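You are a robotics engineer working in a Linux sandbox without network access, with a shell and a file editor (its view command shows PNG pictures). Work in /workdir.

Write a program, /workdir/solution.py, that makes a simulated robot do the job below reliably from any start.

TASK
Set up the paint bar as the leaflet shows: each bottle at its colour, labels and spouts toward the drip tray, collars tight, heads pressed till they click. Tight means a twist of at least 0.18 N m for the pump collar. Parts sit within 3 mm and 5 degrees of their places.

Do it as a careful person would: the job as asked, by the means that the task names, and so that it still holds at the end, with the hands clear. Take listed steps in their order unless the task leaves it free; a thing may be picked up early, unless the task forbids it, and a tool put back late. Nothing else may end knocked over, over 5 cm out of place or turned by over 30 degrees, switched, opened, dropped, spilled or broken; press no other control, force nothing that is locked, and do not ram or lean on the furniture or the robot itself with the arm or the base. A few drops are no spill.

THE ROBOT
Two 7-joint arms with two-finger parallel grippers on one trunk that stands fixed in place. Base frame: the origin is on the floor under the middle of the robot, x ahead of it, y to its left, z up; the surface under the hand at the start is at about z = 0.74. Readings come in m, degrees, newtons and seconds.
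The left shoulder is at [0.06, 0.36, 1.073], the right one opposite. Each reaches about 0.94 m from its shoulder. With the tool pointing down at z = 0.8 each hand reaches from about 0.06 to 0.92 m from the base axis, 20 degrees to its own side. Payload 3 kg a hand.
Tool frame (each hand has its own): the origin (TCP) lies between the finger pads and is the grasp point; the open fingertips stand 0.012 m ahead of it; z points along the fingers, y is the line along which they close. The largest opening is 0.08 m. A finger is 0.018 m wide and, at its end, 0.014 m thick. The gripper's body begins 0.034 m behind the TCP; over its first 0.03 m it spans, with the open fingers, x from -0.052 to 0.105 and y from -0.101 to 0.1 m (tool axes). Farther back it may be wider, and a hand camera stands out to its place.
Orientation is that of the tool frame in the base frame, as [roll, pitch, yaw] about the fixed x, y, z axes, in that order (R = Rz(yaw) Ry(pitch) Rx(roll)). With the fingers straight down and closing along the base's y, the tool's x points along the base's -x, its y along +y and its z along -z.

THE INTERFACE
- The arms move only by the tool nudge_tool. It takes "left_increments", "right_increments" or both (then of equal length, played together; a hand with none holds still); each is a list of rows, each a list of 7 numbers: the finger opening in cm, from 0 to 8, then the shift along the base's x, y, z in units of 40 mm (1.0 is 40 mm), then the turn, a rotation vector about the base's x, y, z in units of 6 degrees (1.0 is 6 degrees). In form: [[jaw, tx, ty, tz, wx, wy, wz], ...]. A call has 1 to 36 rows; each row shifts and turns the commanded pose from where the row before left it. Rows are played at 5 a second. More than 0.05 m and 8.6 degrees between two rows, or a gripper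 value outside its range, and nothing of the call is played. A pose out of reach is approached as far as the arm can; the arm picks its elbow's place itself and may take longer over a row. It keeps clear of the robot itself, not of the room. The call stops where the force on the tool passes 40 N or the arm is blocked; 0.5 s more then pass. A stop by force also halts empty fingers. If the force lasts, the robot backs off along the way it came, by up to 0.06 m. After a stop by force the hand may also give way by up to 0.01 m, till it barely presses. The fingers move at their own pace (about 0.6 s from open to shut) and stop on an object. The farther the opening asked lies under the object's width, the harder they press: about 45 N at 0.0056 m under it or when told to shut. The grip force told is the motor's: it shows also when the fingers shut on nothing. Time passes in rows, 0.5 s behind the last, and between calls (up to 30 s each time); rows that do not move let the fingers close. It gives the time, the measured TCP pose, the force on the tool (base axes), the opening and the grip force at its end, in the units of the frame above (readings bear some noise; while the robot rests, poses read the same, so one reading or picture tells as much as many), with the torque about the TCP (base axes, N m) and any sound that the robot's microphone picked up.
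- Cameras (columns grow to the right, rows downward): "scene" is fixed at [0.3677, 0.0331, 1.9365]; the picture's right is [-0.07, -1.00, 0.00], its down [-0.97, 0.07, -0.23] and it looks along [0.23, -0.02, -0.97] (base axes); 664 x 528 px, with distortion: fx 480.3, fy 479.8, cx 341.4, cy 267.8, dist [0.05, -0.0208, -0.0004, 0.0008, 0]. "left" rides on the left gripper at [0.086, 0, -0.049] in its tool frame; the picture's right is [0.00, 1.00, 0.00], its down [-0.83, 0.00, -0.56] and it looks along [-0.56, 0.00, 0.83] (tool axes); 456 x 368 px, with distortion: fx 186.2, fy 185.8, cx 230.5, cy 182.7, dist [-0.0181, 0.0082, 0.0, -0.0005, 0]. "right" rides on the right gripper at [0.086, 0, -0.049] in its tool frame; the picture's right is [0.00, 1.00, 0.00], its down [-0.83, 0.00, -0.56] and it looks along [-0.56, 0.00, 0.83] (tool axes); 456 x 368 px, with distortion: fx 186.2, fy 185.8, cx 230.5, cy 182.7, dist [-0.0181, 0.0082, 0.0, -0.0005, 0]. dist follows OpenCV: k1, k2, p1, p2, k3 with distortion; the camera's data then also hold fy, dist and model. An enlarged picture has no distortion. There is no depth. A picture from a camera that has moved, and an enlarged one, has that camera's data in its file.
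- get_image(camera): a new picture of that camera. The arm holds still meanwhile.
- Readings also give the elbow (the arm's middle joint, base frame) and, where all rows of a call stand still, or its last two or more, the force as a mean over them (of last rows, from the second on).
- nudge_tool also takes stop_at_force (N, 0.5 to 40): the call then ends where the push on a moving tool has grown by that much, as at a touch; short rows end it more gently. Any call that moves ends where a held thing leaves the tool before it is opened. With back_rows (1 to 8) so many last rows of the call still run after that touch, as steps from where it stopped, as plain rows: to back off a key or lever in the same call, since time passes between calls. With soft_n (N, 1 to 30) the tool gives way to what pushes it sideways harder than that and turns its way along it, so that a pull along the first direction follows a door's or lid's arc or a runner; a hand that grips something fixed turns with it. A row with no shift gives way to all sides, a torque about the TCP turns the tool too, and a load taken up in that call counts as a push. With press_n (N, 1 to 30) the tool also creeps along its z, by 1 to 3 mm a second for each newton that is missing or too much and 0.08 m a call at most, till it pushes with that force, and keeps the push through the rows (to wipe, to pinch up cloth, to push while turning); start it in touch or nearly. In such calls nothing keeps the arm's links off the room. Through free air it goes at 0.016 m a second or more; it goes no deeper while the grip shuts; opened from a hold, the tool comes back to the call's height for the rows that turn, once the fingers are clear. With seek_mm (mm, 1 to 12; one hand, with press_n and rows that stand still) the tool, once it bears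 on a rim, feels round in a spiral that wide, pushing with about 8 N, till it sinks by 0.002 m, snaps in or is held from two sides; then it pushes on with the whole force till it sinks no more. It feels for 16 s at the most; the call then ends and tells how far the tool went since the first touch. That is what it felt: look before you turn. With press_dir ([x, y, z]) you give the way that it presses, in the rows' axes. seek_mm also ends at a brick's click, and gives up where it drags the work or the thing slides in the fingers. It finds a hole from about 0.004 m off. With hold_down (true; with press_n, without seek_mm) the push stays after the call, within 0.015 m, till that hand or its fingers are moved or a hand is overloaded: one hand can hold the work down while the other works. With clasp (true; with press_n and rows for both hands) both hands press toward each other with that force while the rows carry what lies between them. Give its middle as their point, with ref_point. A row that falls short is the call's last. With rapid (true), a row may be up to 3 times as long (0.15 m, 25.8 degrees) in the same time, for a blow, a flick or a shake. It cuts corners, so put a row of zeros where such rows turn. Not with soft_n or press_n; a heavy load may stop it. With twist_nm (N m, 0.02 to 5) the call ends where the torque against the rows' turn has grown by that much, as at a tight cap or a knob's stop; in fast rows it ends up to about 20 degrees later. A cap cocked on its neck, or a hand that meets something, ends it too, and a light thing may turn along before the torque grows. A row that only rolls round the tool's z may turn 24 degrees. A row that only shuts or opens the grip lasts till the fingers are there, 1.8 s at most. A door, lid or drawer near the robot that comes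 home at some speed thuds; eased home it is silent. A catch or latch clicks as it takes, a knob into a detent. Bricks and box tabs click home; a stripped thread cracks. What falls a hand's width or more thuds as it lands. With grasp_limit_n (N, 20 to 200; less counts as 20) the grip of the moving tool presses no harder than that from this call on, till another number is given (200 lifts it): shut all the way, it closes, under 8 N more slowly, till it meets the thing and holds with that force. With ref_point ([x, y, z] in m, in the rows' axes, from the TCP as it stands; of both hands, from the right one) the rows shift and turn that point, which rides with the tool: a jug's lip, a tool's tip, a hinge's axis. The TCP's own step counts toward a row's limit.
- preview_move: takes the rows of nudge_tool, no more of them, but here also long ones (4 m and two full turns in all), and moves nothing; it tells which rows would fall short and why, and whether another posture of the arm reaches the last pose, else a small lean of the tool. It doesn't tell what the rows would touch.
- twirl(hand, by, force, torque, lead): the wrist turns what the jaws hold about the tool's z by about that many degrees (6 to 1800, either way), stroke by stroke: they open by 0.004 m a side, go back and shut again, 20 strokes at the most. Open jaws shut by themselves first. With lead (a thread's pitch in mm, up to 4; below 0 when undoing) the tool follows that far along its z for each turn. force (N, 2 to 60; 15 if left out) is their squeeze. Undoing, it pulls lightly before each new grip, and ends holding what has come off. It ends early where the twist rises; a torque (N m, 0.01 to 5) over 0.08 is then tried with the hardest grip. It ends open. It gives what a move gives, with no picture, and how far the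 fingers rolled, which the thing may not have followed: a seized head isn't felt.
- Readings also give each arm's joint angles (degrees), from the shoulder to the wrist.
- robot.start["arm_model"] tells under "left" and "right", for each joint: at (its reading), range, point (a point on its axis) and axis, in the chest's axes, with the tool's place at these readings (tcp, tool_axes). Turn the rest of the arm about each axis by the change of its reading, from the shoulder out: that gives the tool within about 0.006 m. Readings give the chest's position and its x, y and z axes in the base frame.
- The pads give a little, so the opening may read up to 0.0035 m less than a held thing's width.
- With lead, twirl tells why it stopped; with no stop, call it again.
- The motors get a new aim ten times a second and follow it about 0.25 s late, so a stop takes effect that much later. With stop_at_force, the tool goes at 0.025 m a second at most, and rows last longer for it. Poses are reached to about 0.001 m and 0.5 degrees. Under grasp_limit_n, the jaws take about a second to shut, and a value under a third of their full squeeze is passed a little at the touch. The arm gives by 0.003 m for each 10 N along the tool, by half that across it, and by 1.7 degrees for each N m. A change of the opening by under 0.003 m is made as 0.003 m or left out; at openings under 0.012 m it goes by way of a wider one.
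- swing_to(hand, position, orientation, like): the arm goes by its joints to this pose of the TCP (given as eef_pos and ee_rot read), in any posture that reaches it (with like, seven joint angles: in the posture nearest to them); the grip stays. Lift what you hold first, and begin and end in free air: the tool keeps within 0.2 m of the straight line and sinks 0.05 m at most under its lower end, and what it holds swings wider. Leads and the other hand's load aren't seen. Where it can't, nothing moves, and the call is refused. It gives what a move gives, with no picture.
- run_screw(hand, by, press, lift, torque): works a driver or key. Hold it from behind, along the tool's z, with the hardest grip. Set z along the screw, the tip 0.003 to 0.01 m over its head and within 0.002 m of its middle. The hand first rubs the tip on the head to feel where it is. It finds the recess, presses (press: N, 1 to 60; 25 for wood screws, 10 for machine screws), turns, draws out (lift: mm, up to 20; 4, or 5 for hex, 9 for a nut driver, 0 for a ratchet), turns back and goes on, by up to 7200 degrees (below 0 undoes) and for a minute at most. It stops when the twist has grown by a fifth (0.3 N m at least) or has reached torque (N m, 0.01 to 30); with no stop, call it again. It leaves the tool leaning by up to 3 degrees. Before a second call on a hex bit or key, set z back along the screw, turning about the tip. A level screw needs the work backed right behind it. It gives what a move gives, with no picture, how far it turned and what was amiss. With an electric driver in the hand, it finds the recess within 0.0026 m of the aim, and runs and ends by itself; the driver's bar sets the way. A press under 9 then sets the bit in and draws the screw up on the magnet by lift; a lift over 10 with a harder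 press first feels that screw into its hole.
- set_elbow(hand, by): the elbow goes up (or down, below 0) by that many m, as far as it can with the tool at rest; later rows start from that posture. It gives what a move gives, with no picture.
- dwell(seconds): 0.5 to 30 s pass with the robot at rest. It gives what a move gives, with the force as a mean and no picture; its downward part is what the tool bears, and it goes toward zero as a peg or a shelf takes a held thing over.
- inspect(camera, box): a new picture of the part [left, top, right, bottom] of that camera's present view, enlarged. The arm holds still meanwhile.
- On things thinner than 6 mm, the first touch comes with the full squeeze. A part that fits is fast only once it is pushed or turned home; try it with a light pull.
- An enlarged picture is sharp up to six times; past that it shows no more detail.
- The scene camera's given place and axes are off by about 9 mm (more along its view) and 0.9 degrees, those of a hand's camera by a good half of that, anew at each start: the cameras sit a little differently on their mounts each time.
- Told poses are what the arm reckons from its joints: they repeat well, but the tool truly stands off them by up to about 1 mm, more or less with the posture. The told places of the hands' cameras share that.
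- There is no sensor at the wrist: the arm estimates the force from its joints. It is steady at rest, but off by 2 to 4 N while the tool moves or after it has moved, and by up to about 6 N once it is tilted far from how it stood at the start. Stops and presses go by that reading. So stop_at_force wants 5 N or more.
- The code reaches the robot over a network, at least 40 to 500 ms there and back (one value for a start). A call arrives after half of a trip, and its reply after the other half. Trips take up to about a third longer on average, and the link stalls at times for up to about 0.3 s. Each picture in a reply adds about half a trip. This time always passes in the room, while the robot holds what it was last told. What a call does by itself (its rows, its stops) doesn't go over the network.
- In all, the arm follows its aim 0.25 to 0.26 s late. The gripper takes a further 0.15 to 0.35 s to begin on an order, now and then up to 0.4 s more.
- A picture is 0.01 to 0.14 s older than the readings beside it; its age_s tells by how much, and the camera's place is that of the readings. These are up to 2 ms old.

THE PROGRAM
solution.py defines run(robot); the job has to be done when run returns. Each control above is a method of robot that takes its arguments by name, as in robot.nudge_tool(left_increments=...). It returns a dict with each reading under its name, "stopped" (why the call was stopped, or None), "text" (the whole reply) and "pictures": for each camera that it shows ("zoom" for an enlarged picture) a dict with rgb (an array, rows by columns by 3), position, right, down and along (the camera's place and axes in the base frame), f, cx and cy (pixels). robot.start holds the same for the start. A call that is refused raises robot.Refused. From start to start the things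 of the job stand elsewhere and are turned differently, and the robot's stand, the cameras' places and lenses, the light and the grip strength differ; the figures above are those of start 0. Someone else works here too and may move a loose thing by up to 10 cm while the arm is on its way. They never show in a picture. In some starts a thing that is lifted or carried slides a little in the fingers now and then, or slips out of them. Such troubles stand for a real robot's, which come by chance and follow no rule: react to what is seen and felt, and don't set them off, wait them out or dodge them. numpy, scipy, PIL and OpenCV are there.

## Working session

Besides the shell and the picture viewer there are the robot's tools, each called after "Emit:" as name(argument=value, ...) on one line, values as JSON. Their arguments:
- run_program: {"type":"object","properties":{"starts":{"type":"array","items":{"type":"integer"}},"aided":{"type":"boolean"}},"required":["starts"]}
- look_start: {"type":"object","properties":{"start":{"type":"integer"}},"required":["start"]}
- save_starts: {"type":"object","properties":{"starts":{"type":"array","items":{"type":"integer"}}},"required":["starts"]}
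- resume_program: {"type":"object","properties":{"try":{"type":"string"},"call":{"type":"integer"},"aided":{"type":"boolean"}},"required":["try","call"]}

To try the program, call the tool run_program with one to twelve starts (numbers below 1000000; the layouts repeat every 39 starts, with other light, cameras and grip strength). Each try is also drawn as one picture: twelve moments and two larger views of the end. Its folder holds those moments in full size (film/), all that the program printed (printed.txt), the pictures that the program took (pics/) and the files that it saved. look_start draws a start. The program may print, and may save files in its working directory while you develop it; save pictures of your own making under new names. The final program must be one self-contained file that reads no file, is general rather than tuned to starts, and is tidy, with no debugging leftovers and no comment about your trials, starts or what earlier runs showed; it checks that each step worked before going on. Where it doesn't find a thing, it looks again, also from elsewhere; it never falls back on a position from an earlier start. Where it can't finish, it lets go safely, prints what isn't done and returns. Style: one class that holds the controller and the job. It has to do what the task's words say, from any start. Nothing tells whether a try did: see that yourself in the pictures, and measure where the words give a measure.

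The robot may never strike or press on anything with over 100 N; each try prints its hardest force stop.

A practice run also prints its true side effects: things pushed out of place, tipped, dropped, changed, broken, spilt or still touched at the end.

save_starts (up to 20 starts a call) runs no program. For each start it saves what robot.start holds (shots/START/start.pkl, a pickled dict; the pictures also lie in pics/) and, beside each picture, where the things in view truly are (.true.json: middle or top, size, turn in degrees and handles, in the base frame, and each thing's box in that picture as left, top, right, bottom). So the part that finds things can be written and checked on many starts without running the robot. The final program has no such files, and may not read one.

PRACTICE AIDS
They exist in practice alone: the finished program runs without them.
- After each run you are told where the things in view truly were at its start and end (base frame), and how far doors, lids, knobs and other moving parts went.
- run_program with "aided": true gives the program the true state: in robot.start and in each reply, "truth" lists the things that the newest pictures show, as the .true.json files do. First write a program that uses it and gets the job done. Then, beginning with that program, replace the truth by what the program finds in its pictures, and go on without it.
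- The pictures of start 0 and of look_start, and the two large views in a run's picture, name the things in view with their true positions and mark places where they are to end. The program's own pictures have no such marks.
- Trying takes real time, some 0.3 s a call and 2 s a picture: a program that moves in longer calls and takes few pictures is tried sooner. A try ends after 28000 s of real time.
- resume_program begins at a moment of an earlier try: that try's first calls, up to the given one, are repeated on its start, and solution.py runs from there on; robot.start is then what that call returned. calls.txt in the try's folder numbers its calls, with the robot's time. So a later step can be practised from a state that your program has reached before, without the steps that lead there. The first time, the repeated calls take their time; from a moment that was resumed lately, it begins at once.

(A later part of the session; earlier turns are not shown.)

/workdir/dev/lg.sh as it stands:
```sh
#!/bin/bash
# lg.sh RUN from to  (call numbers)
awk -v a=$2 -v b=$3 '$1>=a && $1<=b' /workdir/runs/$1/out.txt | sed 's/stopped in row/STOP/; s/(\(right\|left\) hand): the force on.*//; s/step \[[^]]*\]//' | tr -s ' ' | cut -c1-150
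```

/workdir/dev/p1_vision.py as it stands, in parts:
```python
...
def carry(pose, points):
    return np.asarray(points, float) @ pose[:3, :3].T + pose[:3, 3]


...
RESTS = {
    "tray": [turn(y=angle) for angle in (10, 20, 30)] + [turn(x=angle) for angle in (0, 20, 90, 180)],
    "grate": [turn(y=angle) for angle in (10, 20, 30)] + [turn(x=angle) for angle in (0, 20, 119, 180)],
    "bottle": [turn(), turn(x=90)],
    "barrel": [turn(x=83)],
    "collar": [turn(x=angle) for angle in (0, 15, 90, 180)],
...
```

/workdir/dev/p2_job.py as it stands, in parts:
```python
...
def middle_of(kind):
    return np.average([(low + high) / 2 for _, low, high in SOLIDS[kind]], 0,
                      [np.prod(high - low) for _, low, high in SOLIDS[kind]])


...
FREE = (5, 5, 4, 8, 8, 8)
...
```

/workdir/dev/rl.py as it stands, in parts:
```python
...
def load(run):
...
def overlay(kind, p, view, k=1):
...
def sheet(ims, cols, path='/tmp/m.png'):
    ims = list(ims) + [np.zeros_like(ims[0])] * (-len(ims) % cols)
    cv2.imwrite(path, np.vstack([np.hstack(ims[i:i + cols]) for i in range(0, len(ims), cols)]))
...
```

Emit:
run_program(starts=[2,3,6,9,12,14], aided=true)

```text
start 2: the program ran to its end; ended at 591 s after 302 calls; force stops 0; side effects: none; picture: runs/026_start2/film.png
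truly, at the start (base frame, m): paint bar stand middle [0.696, 0.085, 0.761], turned 100.0 degrees; square yellow paint bottle middle [0.597, 0.335, 0.796], turned 11.0 degrees; pump barrel middle [0.853, -0.114, 0.813], turned -65.0 degrees; square blue paint bottle middle [0.553, 0.432, 0.796], turned -168.0 degrees; pump barrel middle [0.883, -0.177, 0.813], turned -65.0 degrees; square green paint bottle middle [0.468, 0.329, 0.796], turned 4.0 degrees; pump barrel middle [0.913, -0.24, 0.813], turned -65.0 degrees; drip tray middle [0.792, 0.422, 0.748], turned -92.0 degrees; steel grate middle [0.695, 0.424, 0.752], turned -79.0 degrees; pump collar middle [0.504, 0.081, 0.748], turned -31.0 degrees; pump head middle [0.758, -0.159, 0.774], turned -65.0 degrees; pump collar middle [0.585, -0.147, 0.748], turned -76.0 degrees; pump head middle [0.788, -0.222, 0.774], turned -65.0 degrees; pump collar middle [0.718, -0.355, 0.752], turned -32.0 degrees; pump head middle [0.818, -0.285, 0.774], turned -65.0 degrees; drying board middle [0.799, -0.217, 0.788], turned -65.0 degrees
truly, at the end (base frame, m): paint bar stand middle [0.656, 0.059, 0.761], turned 102.0 degrees; square yellow paint bottle middle [0.597, 0.335, 0.796], turned 11.0 degrees; pump barrel middle [0.853, -0.114, 0.813], turned -65.0 degrees; square blue paint bottle middle [0.553, 0.432, 0.796], turned -168.0 degrees; pump barrel middle [0.883, -0.177, 0.813], turned -65.0 degrees; square green paint bottle middle [0.468, 0.329, 0.796], turned 4.0 degrees; pump barrel middle [0.913, -0.24, 0.813], turned -65.0 degrees; drip tray middle [0.692, 0.066, 0.758], turned 102.0 degrees; steel grate middle [0.691, 0.066, 0.766], turned -78.0 degrees; pump collar middle [0.504, 0.081, 0.748],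 turned -31.0 degrees; pump head middle [0.758, -0.159, 0.774], turned -65.0 degrees; pump collar middle [0.585, -0.147, 0.748], turned -76.0 degrees; pump head middle [0.788, -0.222, 0.774], turned -65.0 degrees; pump collar middle [0.718, -0.355, 0.752], turned -32.0 degrees; pump head middle [0.818, -0.285, 0.774], turned -65.0 degrees
the tray has slipped out of the fingers
the grate has slipped out of the fingers

start 3: the program ran to its end; ended at 743 s after 340 calls; force stops 0; side effects: none; picture: runs/026_start3/film.png
truly, at the start (base frame, m): paint bar stand middle [0.746, 0.056, 0.761], turned 99.0 degrees; square yellow paint bottle middle [0.594, 0.383, 0.796], turned -139.0 degrees; pump barrel middle [0.903, -0.218, 0.813], turned -107.0 degrees; square blue paint bottle middle [0.476, 0.392, 0.796], turned -37.0 degrees; pump barrel middle [0.883, -0.285, 0.813], turned -107.0 degrees; square green paint bottle middle [0.662, 0.292, 0.796], turned 164.0 degrees; pump barrel middle [0.862, -0.352, 0.813], turned -107.0 degrees; drip tray middle [0.767, 0.318, 0.748], turned -108.0 degrees; steel grate middle [0.622, 0.514, 0.752], turned 158.0 degrees; pump collar middle [0.574, -0.115, 0.748], turned -21.0 degrees; pump head middle [0.803, -0.187, 0.774], turned -107.0 degrees; pump collar middle [0.681, -0.193, 0.752], turned 156.0 degrees; pump head middle [0.782, -0.254, 0.774], turned -107.0 degrees; pump collar middle [0.495, -0.297, 0.748], turned 11.0 degrees; pump head middle [0.762, -0.321, 0.774], turned -107.0 degrees
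truly, at the end (base frame, m): paint bar stand middle [0.6, 0.08, 0.761], turned 99.0 degrees; square yellow paint bottle middle [0.594, 0.383, 0.796], turned -139.0 degrees; pump barrel middle [0.903, -0.218, 0.813], turned -107.0 degrees; square blue paint bottle middle [0.476, 0.392, 0.796], turned -37.0 degrees; pump barrel middle [0.883, -0.285, 0.813], turned -107.0 degrees; square green paint bottle middle [0.665, 0.297, 0.796], turned 170.0 degrees; pump barrel middle [0.862, -0.352, 0.813], turned -107.0 degrees; drip tray middle [0.637, 0.085, 0.758], turned 99.0 degrees; steel grate middle [0.638, 0.229, 0.764], turned 123.0 degrees; pump collar middle [0.574, -0.115, 0.748], turned -21.0 degrees; pump head middle [0.803, -0.187, 0.774], turned -107.0 degrees; pump collar middle [0.681, -0.193, 0.752], turned 156.0 degrees; pump head middle [0.782, -0.254, 0.774], turned -107.0 degrees; pump collar middle [0.495, -0.297, 0.748], turned 11.0 degrees; pump head middle [0.762, -0.321, 0.774], turned -107.0 degrees
the tray has slipped out of the fingers
the grate has slipped out of the fingers
the grate has moved
there is no way to take the grate
there is no way to take the grate
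there is no way to take the grate
there is no way to take the grate
there is no way to take the grate

start 6: the program ran to its end; ended at 570 s after 292 calls; force stops 0; side effects: none; picture: runs/026_start6/film.png
truly, at the start (base frame, m): paint bar stand middle [0.753, 0.008, 0.761], turned -180.0 degrees; square yellow paint bottle middle [0.614, 0.184, 0.796], turned 58.0 degrees; pump barrel middle [0.806, -0.13, 0.813], turned -83.0 degrees; square blue paint bottle middle [0.61, 0.371, 0.796], turned -116.0 degrees; pump barrel middle [0.815, -0.199, 0.813], turned -83.0 degrees; square green paint bottle middle [0.766, 0.198, 0.796], turned -146.0 degrees; pump barrel middle [0.824, -0.269, 0.813], turned -83.0 degrees; drip tray middle [0.766, 0.42, 0.748], turned -89.0 degrees; steel grate middle [0.478, 0.519, 0.752], turned 20.0 degrees; pump collar middle [0.617, -0.135, 0.754], turned 19.0 degrees; pump head middle [0.702, -0.143, 0.774], turned -83.0 degrees; pump collar middle [0.543, -0.249, 0.748], turned -167.0 degrees; pump head middle [0.711, -0.212, 0.774], turned -83.0 degrees; pump collar middle [0.646, -0.406, 0.748], turned 32.0 degrees; pump head middle [0.719, -0.282, 0.774], turned -83.0 degrees; drying board middle [0.723, -0.211, 0.788], turned -83.0 degrees
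truly, at the end (base frame, m): paint bar stand middle [0.5, -0.001, 0.761], turned -150.0 degrees; square yellow paint bottle middle [0.615, 0.184, 0.796], turned 57.0 degrees; pump barrel middle [0.806, -0.13, 0.813], turned -83.0 degrees; square blue paint bottle middle [0.61, 0.371, 0.796], turned -116.0 degrees; pump barrel middle [0.815, -0.199, 0.813], turned -83.0 degrees; square green paint bottle middle [0.766, 0.198, 0.796], turned -146.0 degrees; pump barrel middle [0.824, -0.269, 0.813], turned -83.0 degrees; drip tray middle [0.482, 0.031, 0.758], turned -150.0 degrees; steel grate middle [0.482, 0.032, 0.766], turned 31.0 degrees; pump collar middle [0.617, -0.135, 0.754], turned 19.0 degrees; pump head middle [0.702, -0.143, 0.774], turned -83.0 degrees; pump collar middle [0.543, -0.249, 0.748], turned -167.0 degrees; pump head middle [0.711, -0.212, 0.774], turned -83.0 degrees; pump collar middle [0.646, -0.406, 0.748], turned 32.0 degrees; pump head middle [0.719, -0.282, 0.774], turned -83.0 degrees
the tray has slipped out of the fingers
the grate has slipped out of the fingers

start 9: the program ran to its end; ended at 917 s after 391 calls; force stops 0; side effects: none; picture: runs/026_start9/film.png
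truly, at the start (base frame, m): paint bar stand middle [0.529, 0.035, 0.761], turned -6.0 degrees; square yellow paint bottle middle [0.526, 0.342, 0.796], turned 164.0 degrees; pump barrel middle [0.82, -0.146, 0.813], turned -91.0 degrees; square blue paint bottle middle [0.548, 0.487, 0.796], turned 25.0 degrees; pump barrel middle [0.819, -0.216, 0.813], turned -91.0 degrees; square green paint bottle middle [0.709, 0.159, 0.796], turned -155.0 degrees; pump barrel middle [0.818, -0.286, 0.813], turned -91.0 degrees; drip tray middle [0.806, 0.369, 0.748], turned -98.0 degrees; steel grate middle [0.659, 0.336, 0.752], turned -135.0 degrees; pump collar middle [0.538, -0.143, 0.748], turned 7.0 degrees; pump head middle [0.715, -0.145, 0.774], turned -91.0 degrees; pump collar middle [0.599, -0.235, 0.752], turned 28.0 degrees; pump head middle [0.713, -0.215, 0.774], turned -91.0 degrees; pump collar middle [0.427, -0.281, 0.748], turned -53.0 degrees; pump head middle [0.712, -0.285, 0.774], turned -91.0 degrees; drying board middle [0.726, -0.215, 0.788], turned -91.0 degrees
truly, at the end (base frame, m): paint bar stand middle [0.528, 0.035, 0.761], turned -6.0 degrees; square yellow paint bottle middle [0.526, 0.342, 0.796], turned 164.0 degrees; pump barrel middle [0.82, -0.146, 0.813], turned -91.0 degrees; square blue paint bottle middle [0.548, 0.487, 0.796], turned 25.0 degrees; pump barrel middle [0.819, -0.216, 0.813], turned -91.0 degrees; square green paint bottle middle [0.709, 0.159, 0.796], turned -155.0 degrees; pump barrel middle [0.818, -0.286, 0.813], turned -91.0 degrees; drip tray middle [0.526, -0.002, 0.758], turned -6.0 degrees; steel grate middle [0.536, -0.005, 0.773], turned 174.0 degrees; pump collar middle [0.538, -0.143, 0.748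], turned 7.0 degrees; pump head middle [0.715, -0.145, 0.774], turned -91.0 degrees; pump collar middle [0.599, -0.235, 0.752], turned 28.0 degrees; pump head middle [0.713, -0.215, 0.774], turned -91.0 degrees; pump collar middle [0.427, -0.281, 0.748], turned -53.0 degrees; pump head middle [0.712, -0.285, 0.774], turned -91.0 degrees
the tray has slipped out of the fingers
the tray doesn't sit right
the grate isn't where it was
the grate has slipped out of the fingers
the grate has moved
the fingers met something on their way to the grate
the fingers missed the grate
there is no way to take the grate
the fingers missed the grate

start 12: the program ran to its end; ended at 686 s after 311 calls; force stops 0; side effects: none; picture: runs/026_start12/film.png
truly, at the start (base frame, m): paint bar stand middle [0.591, 0.068, 0.761], turned -177.0 degrees; square yellow paint bottle middle [0.617, 0.351, 0.796], turned -178.0 degrees; pump barrel middle [0.855, -0.168, 0.813], turned -107.0 degrees; square blue paint bottle middle [0.554, 0.592, 0.796], turned 56.0 degrees; pump barrel middle [0.834, -0.235, 0.813], turned -107.0 degrees; square green paint bottle middle [0.603, 0.21, 0.796], turned 22.0 degrees; pump barrel middle [0.814, -0.302, 0.813], turned -107.0 degrees; drip tray middle [0.775, 0.386, 0.748], turned 97.0 degrees; steel grate middle [0.69, 0.325, 0.752], turned -93.0 degrees; pump collar middle [0.53, -0.135, 0.748], turned 58.0 degrees; pump head middle [0.754, -0.137, 0.774], turned -107.0 degrees; pump collar middle [0.648, -0.195, 0.754], turned 26.0 degrees; pump head middle [0.734, -0.204, 0.774], turned -107.0 degrees; pump collar middle [0.446, -0.263, 0.748], turned -145.0 degrees; pump head middle [0.714, -0.272, 0.774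], turned -107.0 degrees; drying board middle [0.746, -0.208, 0.788], turned -107.0 degrees
truly, at the end (base frame, m): paint bar stand middle [0.52, 0.059, 0.761], turned 153.0 degrees; square yellow paint bottle middle [0.621, 0.366, 0.796], turned -153.0 degrees; pump barrel middle [0.855, -0.168, 0.813], turned -107.0 degrees; square blue paint bottle middle [0.554, 0.592, 0.796], turned 56.0 degrees; pump barrel middle [0.834, -0.235, 0.813], turned -107.0 degrees; square green paint bottle middle [0.602, 0.21, 0.796], turned 23.0 degrees; pump barrel middle [0.814, -0.302, 0.813], turned -107.0 degrees; drip tray middle [0.537, 0.092, 0.758], turned -27.0 degrees; steel grate middle [0.536, 0.092, 0.766], turned 153.0 degrees; pump collar middle [0.53, -0.135, 0.748], turned 58.0 degrees; pump head middle [0.754, -0.137, 0.774], turned -107.0 degrees; pump collar middle [0.648, -0.195, 0.754], turned 26.0 degrees; pump head middle [0.734, -0.204, 0.774], turned -107.0 degrees; pump collar middle [0.446, -0.263, 0.748], turned -145.0 degrees; pump head middle [0.714, -0.272, 0.774], turned -107.0 degrees
the tray has slipped out of the fingers
the grate has slipped out of the fingers
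the grate has moved

start 14: the program ran to its end; ended at 488 s after 192 calls; force stops 0; side effects: none; picture: runs/026_start14/film.png
truly, at the start (base frame, m): paint bar stand middle [0.559, 0.03, 0.761], turned -66.0 degrees; square yellow paint bottle middle [0.579, 0.36, 0.796], turned 86.0 degrees; pump barrel middle [0.785, -0.17, 0.813], turned -90.0 degrees; square blue paint bottle middle [0.608, 0.455, 0.796], turned 29.0 degrees; pump barrel middle [0.785, -0.24, 0.813], turned -90.0 degrees; square green paint bottle middle [0.55, 0.277, 0.796], turned -176.0 degrees; pump barrel middle [0.785, -0.31, 0.813], turned -90.0 degrees; drip tray middle [0.8, 0.33, 0.748], turned -90.0 degrees; steel grate middle [0.7, 0.364, 0.752], turned -92.0 degrees; pump collar middle [0.489, -0.198, 0.748], turned 130.0 degrees; pump head middle [0.68, -0.17, 0.774], turned -90.0 degrees; pump collar middle [0.594, -0.279, 0.754], turned -37.0 degrees; pump head middle [0.68, -0.24, 0.774], turned -90.0 degrees; pump collar middle [0.537, -0.379, 0.748], turned -42.0 degrees; pump head middle [0.68, -0.31, 0.774], turned -90.0 degrees; drying board middle [0.693, -0.24, 0.788], turned -90.0 degrees
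truly, at the end (base frame, m): paint bar stand middle [0.559, 0.03, 0.761], turned -66.0 degrees; square yellow paint bottle middle [0.579, 0.36, 0.796], turned 86.0 degrees; pump barrel middle [0.785, -0.17, 0.813], turned -90.0 degrees; square blue paint bottle middle [0.608, 0.455, 0.796], turned 29.0 degrees; pump barrel middle [0.785, -0.24, 0.813], turned -90.0 degrees; square green paint bottle middle [0.55, 0.277, 0.796], turned -176.0 degrees; pump barrel middle [0.785, -0.31, 0.813], turned -90.0 degrees; drip tray middle [0.562, 0.055, 0.79], turned -69.0 degrees; steel grate middle [0.7, 0.364, 0.752], turned -92.0 degrees; pump collar middle [0.489, -0.198, 0.748], turned 130.0 degrees; pump head middle [0.68, -0.17, 0.774], turned -90.0 degrees; pump collar middle [0.594, -0.279, 0.754], turned -37.0 degrees; pump head middle [0.68, -0.24, 0.774], turned -90.0 degrees; pump collar middle [0.537, -0.379, 0.748], turned -42.0 degrees; pump head middle [0.68, -0.31, 0.774], turned -90.0 degrees
the tray has slipped out of the fingers
there is no way to take the tray
the tray has moved
the fingers missed the tray
there is no way to take the tray
the tray has moved
the tray has moved
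```

```bash
cd /workdir; for s in 3 9 14; do echo == $s; grep -n "hunt\|!!\|take \|check_seat" runs/026_start$s/out.txt | cut -c1-140 | tail -22; done; python3 - <<'E'
exec(open('/workdir/dev/rl.py').read())
ims=[]
for s,kind in ((3,'grate'),(9,'grate'),(14,'tray')):
    F,shot,shots=load(f'026_start{s}')
    c=sorted(shots); z=[k for k in c if shots[k]['f']>200][-3:]
    for k in z: ims.append(cv2.resize(np.clip(shot(k).image,0,255).astype(np.uint8)[...,::-1],(456,368)))
    print([t for t in shots[z[-1]]['truth'] if kind in t['name']])
sheet(ims,3)
E
```

```text
== 3
26: 55   114    take stand0 plan(left cost 0.1 at [ 0.   3.8 34. ] head 180 lean 0 yaw 0)
41:113   210   take tray3 plan(left cost 3.1 at [106.4   0.   20. ] head -90 lean 0 yaw 180)
46:125   231   !! the tray has slipped out of the fingers
48:127   234   hunt tray3
94:162   315   take tray3 plan(left cost 7.6 at [106.4   0.   20. ] head -90 lean 0 yaw 180)
105:184   357   check_seat left tray3
115:197   376   take grate4 plan(left cost 0.1 at [-37.   0.  23.] head 90 lean 0 yaw 180)
120:212   405   !! the grate has slipped out of the fingers
122:214   408   hunt grate4
227:288   604   take grate4 plan(right cost 19.7 at [-75.   20.    4.5] head -168 lean 90 yaw 0)
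230:290   613    !! the grate has moved
251:307   654   !! there is no way to take the grate
265:315   675   !! there is no way to take the grate
279:323   693   !! there is no way to take the grate
293:331   715   !! there is no way to take the grate
307:339   736   !! there is no way to take the grate
== 9
30: 60   134   take tray3 plan(left cost 3.4 at [-106.4    0.    20. ] head -90 lean 0 yaw 0)
34: 74   158   !! the tray has slipped out of the fingers
36: 76   162   hunt tray3
86:117   262   take tray3 plan(left cost 2.8 at [-75.1   0.   -1.9] head -180 lean 180 yaw 0)
107:157   346   check_seat right tray3
111:162   354    !! the tray doesn't sit right
116:166   362   take tray3 plan(right cost 1.0 at [  0.  -24.4  20. ] head 180 lean 0 yaw 0)
129:188   398   check_seat right tray3
141:206   438   !! the grate isn't where it was
143:206   438   hunt grate4
186:241   517   take grate4 plan(left cost 0.1 at [-37.   0.  23.] head 90 lean 0 yaw 180)
191:255   549   !! the grate has slipped out of the fingers
193:257   552   hunt grate4
253:317   708   take grate4 plan(right cost 1.3 at [37.   0.  25.3] head -90 lean 15 yaw 180)
256:319   723    !! the grate has moved
268:331   748   take grate4 plan(left cost 0.0 at [-37.   0.  23.] head 90 lean 0 yaw 180)
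273:337   769    !! the fingers met something on their way to the grate
285:350   798   take grate4 plan(right cost 0.0 at [-37.   0.  23.] head -90 lean 0 yaw 180)
289:360   824    !! the fingers missed the grate
303:372   854   !! there is no way to take the grate
316:383   888   take grate4 plan(right cost 0.0 at [-37.   0.  23.] head -90 lean 0 yaw 180)
320:388   909    !! the fingers missed the grate
== 14
29: 62   147   take tray3 plan(left cost 2.8 at [106.4   0.   20. ] head -90 lean 0 yaw 180)
34: 76   175   !! the tray has slipped out of the fingers
36: 78   179   hunt tray3
84:117   282   !! there is no way to take the tray
95:126   313   take tray3 plan(left cost 1.8 at [  0.  -24.4  20. ] head -0 lean 0 yaw 0)
98:128   324    !! the tray has moved
109:143   353   take tray3 plan(right cost 1.0 at [ 0.  24.4 20. ] head -0 lean 0 yaw 180)
113:151   375    !! the fingers missed the tray
126:163   403   !! there is no way to take the tray
137:171   427   take tray3 plan(left cost 1.4 at [  0.  -24.4  20. ] head -0 lean 0 yaw 0)
140:173   438    !! the tray has moved
151:187   466   take tray3 plan(right cost 1.0 at [ 0.  24.4 20. ] head -0 lean 0 yaw 180)
154:189   479    !! the tray has moved
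[{'name': 'steel grate', 'centre': [0.638, 0.229, 0.764], 'size': [0.206, 0.042, 0.025], 'yaw': 123.0, 'tilt': 45, 'foot_top_z': [0.74, 0.787]}]
[{'name': 'steel grate', 'centre': [0.536, -0.005, 0.773], 'size': [0.206, 0.042, 0.025], 'yaw': 174.0, 'tilt': 4, 'foot_top_z': [0.754, 0.792]}]
[{'name': 'drip tray', 'centre': [0.562, 0.055, 0.79], 'size': [0.216, 0.052, 0.016], 'yaw': -69.0, 'tilt': 0, 'foot_top_z': [0.782, 0.798]}]
```

View /tmp/m.png

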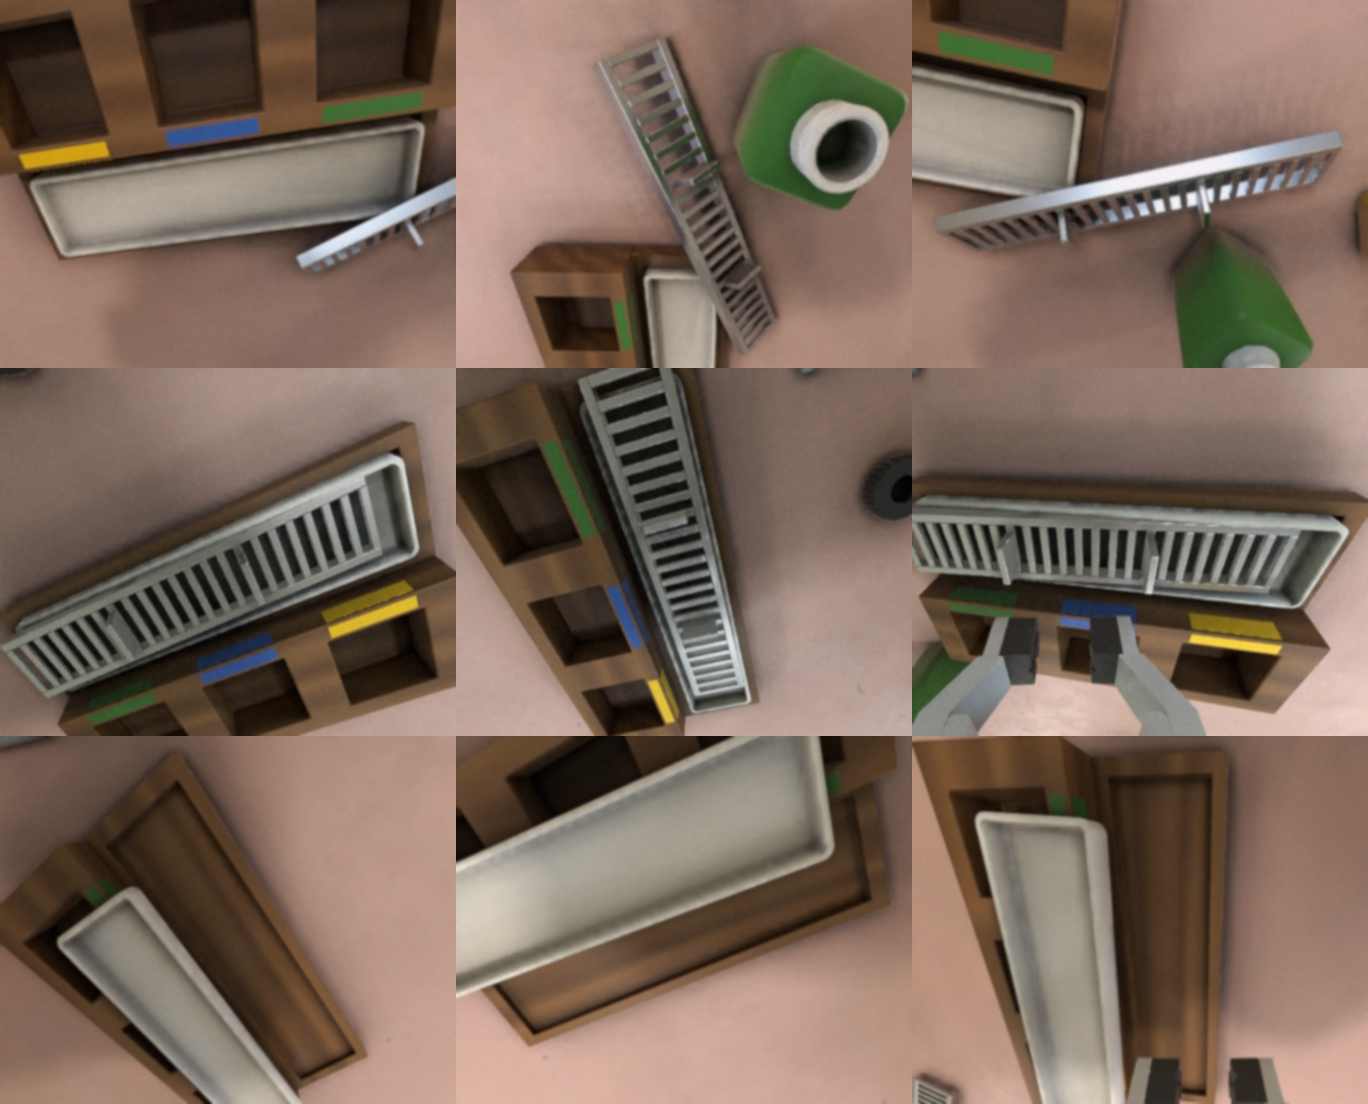

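```bash
cd /workdir; dev/lg.sh 026_start9 257 390 | grep "grate\|!!" | awk '{ if ($3 !~ /^fit/) print; else { split($7,a,"/"); if (a[1]>0.7) print } }' | cut -c1-130 | head -50; echo; dev/lg.sh 026_start14 100 130 | grep "tray\|!!" | cut -c1-130 | head -24
```

```text
257 552 install grate4
257 552 hunt grate4
296 634 fit#178 grate n3 q 0.78/0.75 at [519.1 -2.4 756.5] 174.2 err [-9.8 1.1 -4. ] dyaw 0.2 tilt 2.2/3
296 634 fit#179 grate n3 q 0.79/0.65 at [519.8 3.3 747.4] -5.9 err [ -9.7 1.3 -14.2] dyaw 0.1 tilt 23.6/3
296 634 fit#180 grate n3 q 0.81/0.52 at [529.1 2.9 762.4] 174.1 err [ 0.9 16.6 -17.1] dyaw 0.1 tilt 121.0/3
296 634 fit#181 grate n3 q 0.96/0.70 at [519.8 1.4 777.8] 174.1 err [-8.6 4.4 -7.6] dyaw 0.1 tilt 177.2/3
304 671 fit#189 grate n2 q 0.76/0.62 at [517.4 -8.9 747.8] 173.9 err [-11.1 -2.6 -13.1] dyaw -0.1 tilt 15.5/3
304 671 fit#190 grate n2 q 0.78/0.37 at [523.1 -4.8 761.3] -5.6 err [ -7. -12.5 -18.2] dyaw 0.4 tilt 120.9/3
317 708 fit#195 grate n2 q 0.74/0.64 at [509.5 -1.2 757.7] 172.5 err [-22. 1.6 -3.1] dyaw -1.5 tilt 11.5/3
317 708 fit#199 grate n2 q 0.78/0.58 at [521.5 -0.3 754.7] -5.3 err [-8.4 -0.1 -6.2] dyaw 0.7 tilt 13.4/3
317 708 take grate4 plan(right cost 1.3 at [37. 0. 25.3] head -90 lean 15 yaw 180)
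319 723 !! the grate has moved
321 727 install grate4
331 748 fit#212 grate n2 q 0.79/0.47 at [518.6 -4.2 760.9] -5.7 err [-11.6 -11.8 -18.5] dyaw 0.3 tilt 120.9/3
331 748 fit#213 grate n2 q 1.00/0.35 at [516.9 3.3 778. ] 174.0 err [-12.1 6.3 -7.5] dyaw -0.0 tilt 180.0/3
331 748 take grate4 plan(left cost 0.0 at [-37. 0. 23.] head 90 lean 0 yaw 180)
337 769 !! the fingers met something on their way to the grate
339 773 install grate4
350 798 fit#220 grate n2 q 0.85/0.75 at [511.3 -1.9 757.7] 173.1 err [-26.8 3.8 -3. ] dyaw -0.9 tilt 10.1/3
350 798 fit#223 grate n2 q 0.85/0.72 at [524.2 -2.6 757.1] 175.1 err [-11.9 2. -3.4] dyaw 1.1 tilt 1.6/3
350 798 fit#224 grate n2 q 0.81/0.63 at [516.1 3.3 747.7] -5.4 err [-20.9 3.8 -13.7] dyaw 0.6 tilt 21.4/3
350 798 fit#226 grate n2 q 1.00/0.35 at [527.8 -7.5 772.1] 174.5 err [ -8.4 -1.7 -13.4] dyaw 0.5 tilt 175.9/3
350 798 take grate4 plan(right cost 0.0 at [-37. 0. 23.] head -90 lean 0 yaw 180)
352 813 fit#228 grate n3 q 0.75/0.64 at [511.4 -2. 757.5] 173.2 err [-26.8 3.8 -3.2] dyaw -0.8 tilt 10.5/3
360 824 !! the fingers missed the grate
362 828 install grate4
372 854 fit#236 grate n2 q 0.71/0.55 at [518.8 -10.3 745.6] 174.2 err [-17.6 -1.4 -15.5] dyaw 0.2 tilt 18.0/4
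372 854 fit#237 grate n2 q 0.97/0.44 at [518.7 -4.4 759.6] -5.7 err [-18.2 -9.8 -20.3] dyaw 0.3 tilt 123.2/4
372 854 fit#238 grate n2 q 1.00/0.35 at [517.7 3.2 781. ] 173.9 err [-18.3 8.2 -4.5] dyaw -0.1 tilt 180.0/4
372 854 plan_pass grate4 
372 854 !! there is no way to take the grate
372 854 install grate4
383 888 fit#242 grate n2 q 0.79/0.68 at [508.3 -2.2 756.8] 172.8 err [-30.1 3. -3.9] dyaw -1.2 tilt 11.1/4
383 888 fit#245 grate n2 q 0.76/0.56 at [519.8 -1.6 755. ] 174.6 err [-16.8 1.5 -5.6] dyaw 0.6 tilt 9.4/4
383 888 fit#246 grate n2 q 0.74/0.50 at [529.3 2.6 750.4] -5.4 err [ -7.8 1.7 -11.6] dyaw 0.6 tilt 29.0/4
383 888 fit#248 grate n2 q 1.00/0.35 at [517.2 -6.2 765.7] 174.4 err [-18.9 -1.4 -19.8] dyaw 0.4 tilt 178.8/4
383 888 take grate4 plan(right cost 0.0 at [-37. 0. 23.] head -90 lean 0 yaw 180)
388 909 !! the fingers missed the grate

104 242 fit#53 tray n3 q 0.61/0.56 at [563.2 55.5 769.1] 111.1 err [ 0.7 1.6 -13. ] dyaw 0.1 tilt 8.8/0
104 242 fit#54 tray n3 q 0.41/0.30 at [565. 53.9 776.1] 114.9 err [ 1.4 0.9 -6.3] dyaw 3.9 tilt 18.8/0
104 242 fit#55 tray n3 q 0.37/0.32 at [567.6 66.9 802.2] 117.4 err [ 3.7 15.5 19.1] dyaw 6.4 tilt 30.6/0
104 242 fit#56 tray n3 q 0.79/0.55 at [532.1 23.7 749.8] 113.5 err [-29.9 -31.5 -32.2] dyaw 2.5 tilt 1.8/0
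104 242 fit#57 tray n3 q 0.55/0.45 at [530.9 21.9 755.4] -67.7 err [-33.8 -34. -27.1] dyaw 1.3 tilt 20.7/0
104 242 fit#58 tray n3 q 0.56/0.38 at [522.3 38.6 769.8] 109.1 err [-32.2 -13.8 -20.2] dyaw -1.9 tilt 89.6/0
104 242 fit#59 tray n3 q 0.73/0.65 at [534.7 25.2 770.5] -67.1 err [-27.6 -29.5 -27.5] dyaw 1.9 tilt 177.2/0
117 282 fit#62 tray n2 q 0.62/0.60 at [522.8 18.1 768.4] -68.4 err [-38.2 -38.1 -13.8] dyaw 0.6 tilt 11.5/0
117 282 fit#63 tray n2 q 0.39/0.35 at [527.4 13.8 772.6] -65.7 err [-33.6 -43.4 -9.8] dyaw 3.3 tilt 17.4/0
117 282 fit#64 tray n2 q 0.42/0.23 at [544.5 37.7 802. ] -52.9 err [-15.5 -20.4 19.1] dyaw 16.1 tilt 27.4/0
117 282 fit#65 tray n2 q 0.71/0.53 at [523. 12.1 739.3] -65.7 err [-39. -42.8 -42.7] dyaw 3.3 tilt 0.3/0
117 282 fit#66 tray n2 q 0.52/0.27 at [533.8 16.3 750.1] -68.9 err [-30.5 -39.6 -32.2] dyaw 0.1 tilt 17.5/0
117 282 fit#67 tray n2 q 0.66/0.25 at [527.6 26. 777.3] 111.1 err [-27. -26.1 -12.6] dyaw 0.1 tilt 89.8/0
117 282 fit#68 tray n2 q 0.75/0.69 at [525. 17.5 764. ] -65.6 err [-37.3 -37.6 -34. ] dyaw 3.4 tilt 177.9/0
117 282 plan_pass tray3 
117 282 !! there is no way to take the tray
117 282 install tray3
126 313 fit#71 tray n2 q 0.62/0.51 at [516.9 23.7 755.6] 113.1 err [-46.5 -30.6 -26.5] dyaw 2.1 tilt 11.1/0
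126 313 fit#72 tray n2 q 0.59/0.52 at [522.8 14.3 776.3] 116.3 err [-40.3 -38.2 -6.2] dyaw 5.3 tilt 20.0/0
126 313 fit#73 tray n2 q 0.43/0.40 at [526.9 22.7 792.6] 119.3 err [-37.5 -29.1 9.5] dyaw 8.3 tilt 29.9/0
126 313 fit#74 tray n2 q 0.65/0.61 at [524.2 12.7 751.6] -65.6 err [-38.4 -42.6 -30.4] dyaw 3.4 tilt 4.9/0
126 313 fit#75 tray n2 q 0.51/0.38 at [527.3 20.2 760.9] -69.0 err [-37.7 -35.9 -21.8] dyaw -0.0 tilt 23.1/0
126 313 fit#76 tray n2 q 0.64/0.34 at [524. 28.7 764.1] 111.0 err [-30.5 -23.4 -25.8] dyaw 0.0 tilt 89.0/0
126 313 fit#77 tray n2 q 0.66/0.33 at [531.6 7.2 757.9] -65.6 err [-30.5 -47.8 -40.1] dyaw 3.4 tilt 179.4/0
```

```bash
cd /workdir; ls -d runs/0*_start* | sed 's/_start.*//' | sort | uniq -c | tr '\n' ' '; echo; for d in runs/01*_start* runs/02[0-35]_start*; do [ -f $d/out.txt ] && grep -q "^.*drop \[" $d/out.txt && continue; [ -f $d/out.txt ] && grep -B3 "slipped out" $d/out.txt | grep "slipped out\|left the tool" | sed "s|^|${d#runs/} |" | tr -s ' ' | cut -c1-170; done
```

```text
      1 runs/001       1 runs/003       1 runs/004       1 runs/005       1 runs/006       1 runs/007       1 runs/008       1 runs/009       1 runs/010      10 runs/012       1 runs/013       1 runs/014       1 runs/015       4 runs/016       1 runs/017       6 runs/018      12 runs/019       1 runs/020       1 runs/021       4 runs/022       4 runs/023       6 runs/024      12 runs/025       6 runs/026 
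018_start0 850 1505 . right 17 [ 751. -305.1 939.9] F [-1.9, 0.1, -0.9] T [-0.21, -0.36, -0.19] w 0.0 stopped in row 6 (right hand): the held thing left the tool; the com
018_start0 850 1505 !! the head has slipped out of the fingers
018_start1 411 784 . right 20 [ 543.6 -233.8 943.5] F [0.0, 0.2, 0.7] T [-0.22, -0.06, 0.13] w 0.0188 stopped in row 9 (right hand): the held thing left the tool; the com
018_start1 412 788 !! the collar has slipped out of the fingers
018_start1 633 1208 . right 26 [ 528. -197.5 942.8] F [0.5, 1.5, 0.8] T [-0.04, -0.07, 0.01] w 0.0 stopped in row 20 (right hand): the held thing left the tool; the comma
018_start1 633 1208 !! the collar has slipped out of the fingers
019_start17 122 271 . left 28 [750.2 433.8 915.1] F [0.5, -1.4, 0.6] T [0.1, 0.07, 0.04] w 0.0 stopped in row 8 (left hand): the held thing left the tool; the commanded p
019_start17 122 271 !! the tray has slipped out of the fingers
019_start17 201 439 . left 7 [701.2 437.5 791.9] F [1.0, -0.8, 0.9] T [-0.01, 0.17, 0.03] w 0.0 stopped in row 5 (left hand): the held thing left the tool; the commanded 
019_start17 201 439 !! the grate has slipped out of the fingers
019_start7 714 1467 . right 24 [ 809.9 -147.9 904.8] F [-0.2, -1.3, 0.3] T [-0.14, -0.12, -0.08] w 0.0 stopped in row 5 (right hand): the held thing left the tool; the co
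019_start7 714 1467 !! the head has slipped out of the fingers
022_start46 365 732 . left 11 [764. 259.5 891.9] F [-0.3, -0.8, 0.6] T [-0.14, -0.13, -0.06] w 0.0 stopped in row 5 (left hand): the held thing left the tool; the command
022_start46 365 732 !! the tray has slipped out of the fingers
023_start10 368 740 . left 7 [548.8 298. 880.1] F [0.6, 0.3, -0.7] T [-0.15, 0.17, -0.19] w 0.0 stopped in row 7 (left hand): the held thing left the tool; the commanded 
023_start10 368 740 !! the blue bottle has slipped out of the fingers
025_start1 614 1179 . right 26 [ 599.7 -291.4 942.1] F [0.4, 1.2, -0.2] T [-0.24, 0.19, 0.12] w 0.0 stopped in row 14 (right hand): the held thing left the tool; the comm
025_start1 614 1179 !! the collar has slipped out of the fingers
025_start17 414 931 . left 19 [ 499.9 -172. 942.6] F [0.5, -0.6, -0.5] T [0.0, 0.07, 0.08] w 0.0 stopped in row 9 (left hand): the held thing left the tool; the commanded
025_start17 414 931 !! the collar has slipped out of the fingers
025_start41 278 487 . left 25 [505.5 277.4 997.8] F [0.0, 0.6, -0.7] T [-0.15, 0.06, 0.07] w 0.0 stopped in row 9 (left hand): the held thing left the tool; the commanded
025_start41 278 487 !! the green bottle has slipped out of the fingers
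025_start42 1001 1981 . right 30 [ 434.2 -287.8 947.2] F [-2.1, 0.1, -1.4] T [-0.16, -0.06, -0.04] w 0.0 stopped in row 13 (right hand): the held thing left the tool; the
025_start42 1001 1981 !! the head has slipped out of the fingers
025_start46 592 1210 . right 24 [ 525. -167.4 942.3] F [-0.9, 0.2, -0.5] T [-0.29, -0.23, 0.0] w 0.0056 stopped in row 13 (right hand): the held thing left the tool; the 
025_start46 592 1210 !! the collar has slipped out of the fingers
025_start7 385 936 . left 36 [481.1 318.8 997.7] F [0.6, 0.8, -0.2] T [-0.11, 0.02, -0.06] w 0.0 stopped in row 6 (left hand): the held thing left the tool; the commanded
025_start7 385 936 !! the yellow bottle has slipped out of the fingers
025_start7 1083 2381 . right 36 [ 798.5 -218.2 897.1] F [0.6, -0.7, 1.1] T [-0.18, -0.11, -0.21] w 0.0 stopped in row 4 (right hand): the held thing left the tool; the co
025_start7 1083 2381 !! the head has slipped out of the fingers
025_start7 1296 2823 !! the head has slipped out of the fingers
```

```bash
cd /workdir; cat > dev/fallen.py <<'E'
# collects recorded searches for loose parts (FREE fits in groups) into /tmp/fallen.pkl
exec(open('/workdir/dev/rl.py').read()); import glob
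G=[]
for d in sorted(sum((glob.glob(f'/workdir/runs/{r}_start*') for r in sys.argv[1:]),[])):
    run=d.split('/')[-1]; F,shot,shots=load(run)
    for key,g in itertools.groupby(F.values(),key=lambda f:(f['kind'],tuple(v[0] for v in f['views']),tuple(f['args'][0][0]) if f['args'][0] else 0)):
        g=list(g)
        if key[2]!=FREE or len(g)<2 or len(key[1]) not in(2,3) or key[0] not in RESTS or any(not isinstance(n,str) for v in g[0]['views'] for _,n in v[2]): continue
        f=g[0]; mid=np.median([carry(x['prior'],middle_of(f['kind'])) for x in g],axis=0); tr=[t for c in key[1][-1:] for t in shots[c]['truth'] if f['kind'] in t['name']]
        if not tr: continue
        t=min(tr,key=lambda t:np.linalg.norm(np.array(t['centre'])[:2]*1000-mid[:2]))
        G.append(dict(run=run,n=f['n'],kind=f['kind'],mid=mid,t=t,truth=tr,views=[(shots[c],cam,bl) for c,cam,bl in f['views']]))
pickle.dump(G,open('/tmp/fallen.pkl','wb'))
import collections; print(collections.Counter((g['kind'],np.linalg.norm(np.array(g['t']['centre'])[:2]*1000-g['mid'][:2])<45) for g in G))
E
python3 dev/fallen.py 023 024 025 026
python3 - <<'E'
exec(open('/workdir/dev/rl.py').read())
F,shot,shots=load('026_start9'); f=F[42] if 0 else None
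g=[f for f in F.values() if f['kind']=='grate' and f['q']>0.95 and f['result'][2,3]<745 and len(f['views'])==2][0]
ims=[overlay('grate',g['result'],v,2) for v in g['V']()]
sheet(ims,1)
E
```

```text
Counter({('collar', np.True_): 79, ('head', np.True_): 37, ('grate', np.True_): 27, ('tray', np.True_): 19, ('tray', np.False_): 19, ('bottle', np.True_): 11, ('collar', np.False_): 2, ('grate', np.False_): 1})
```

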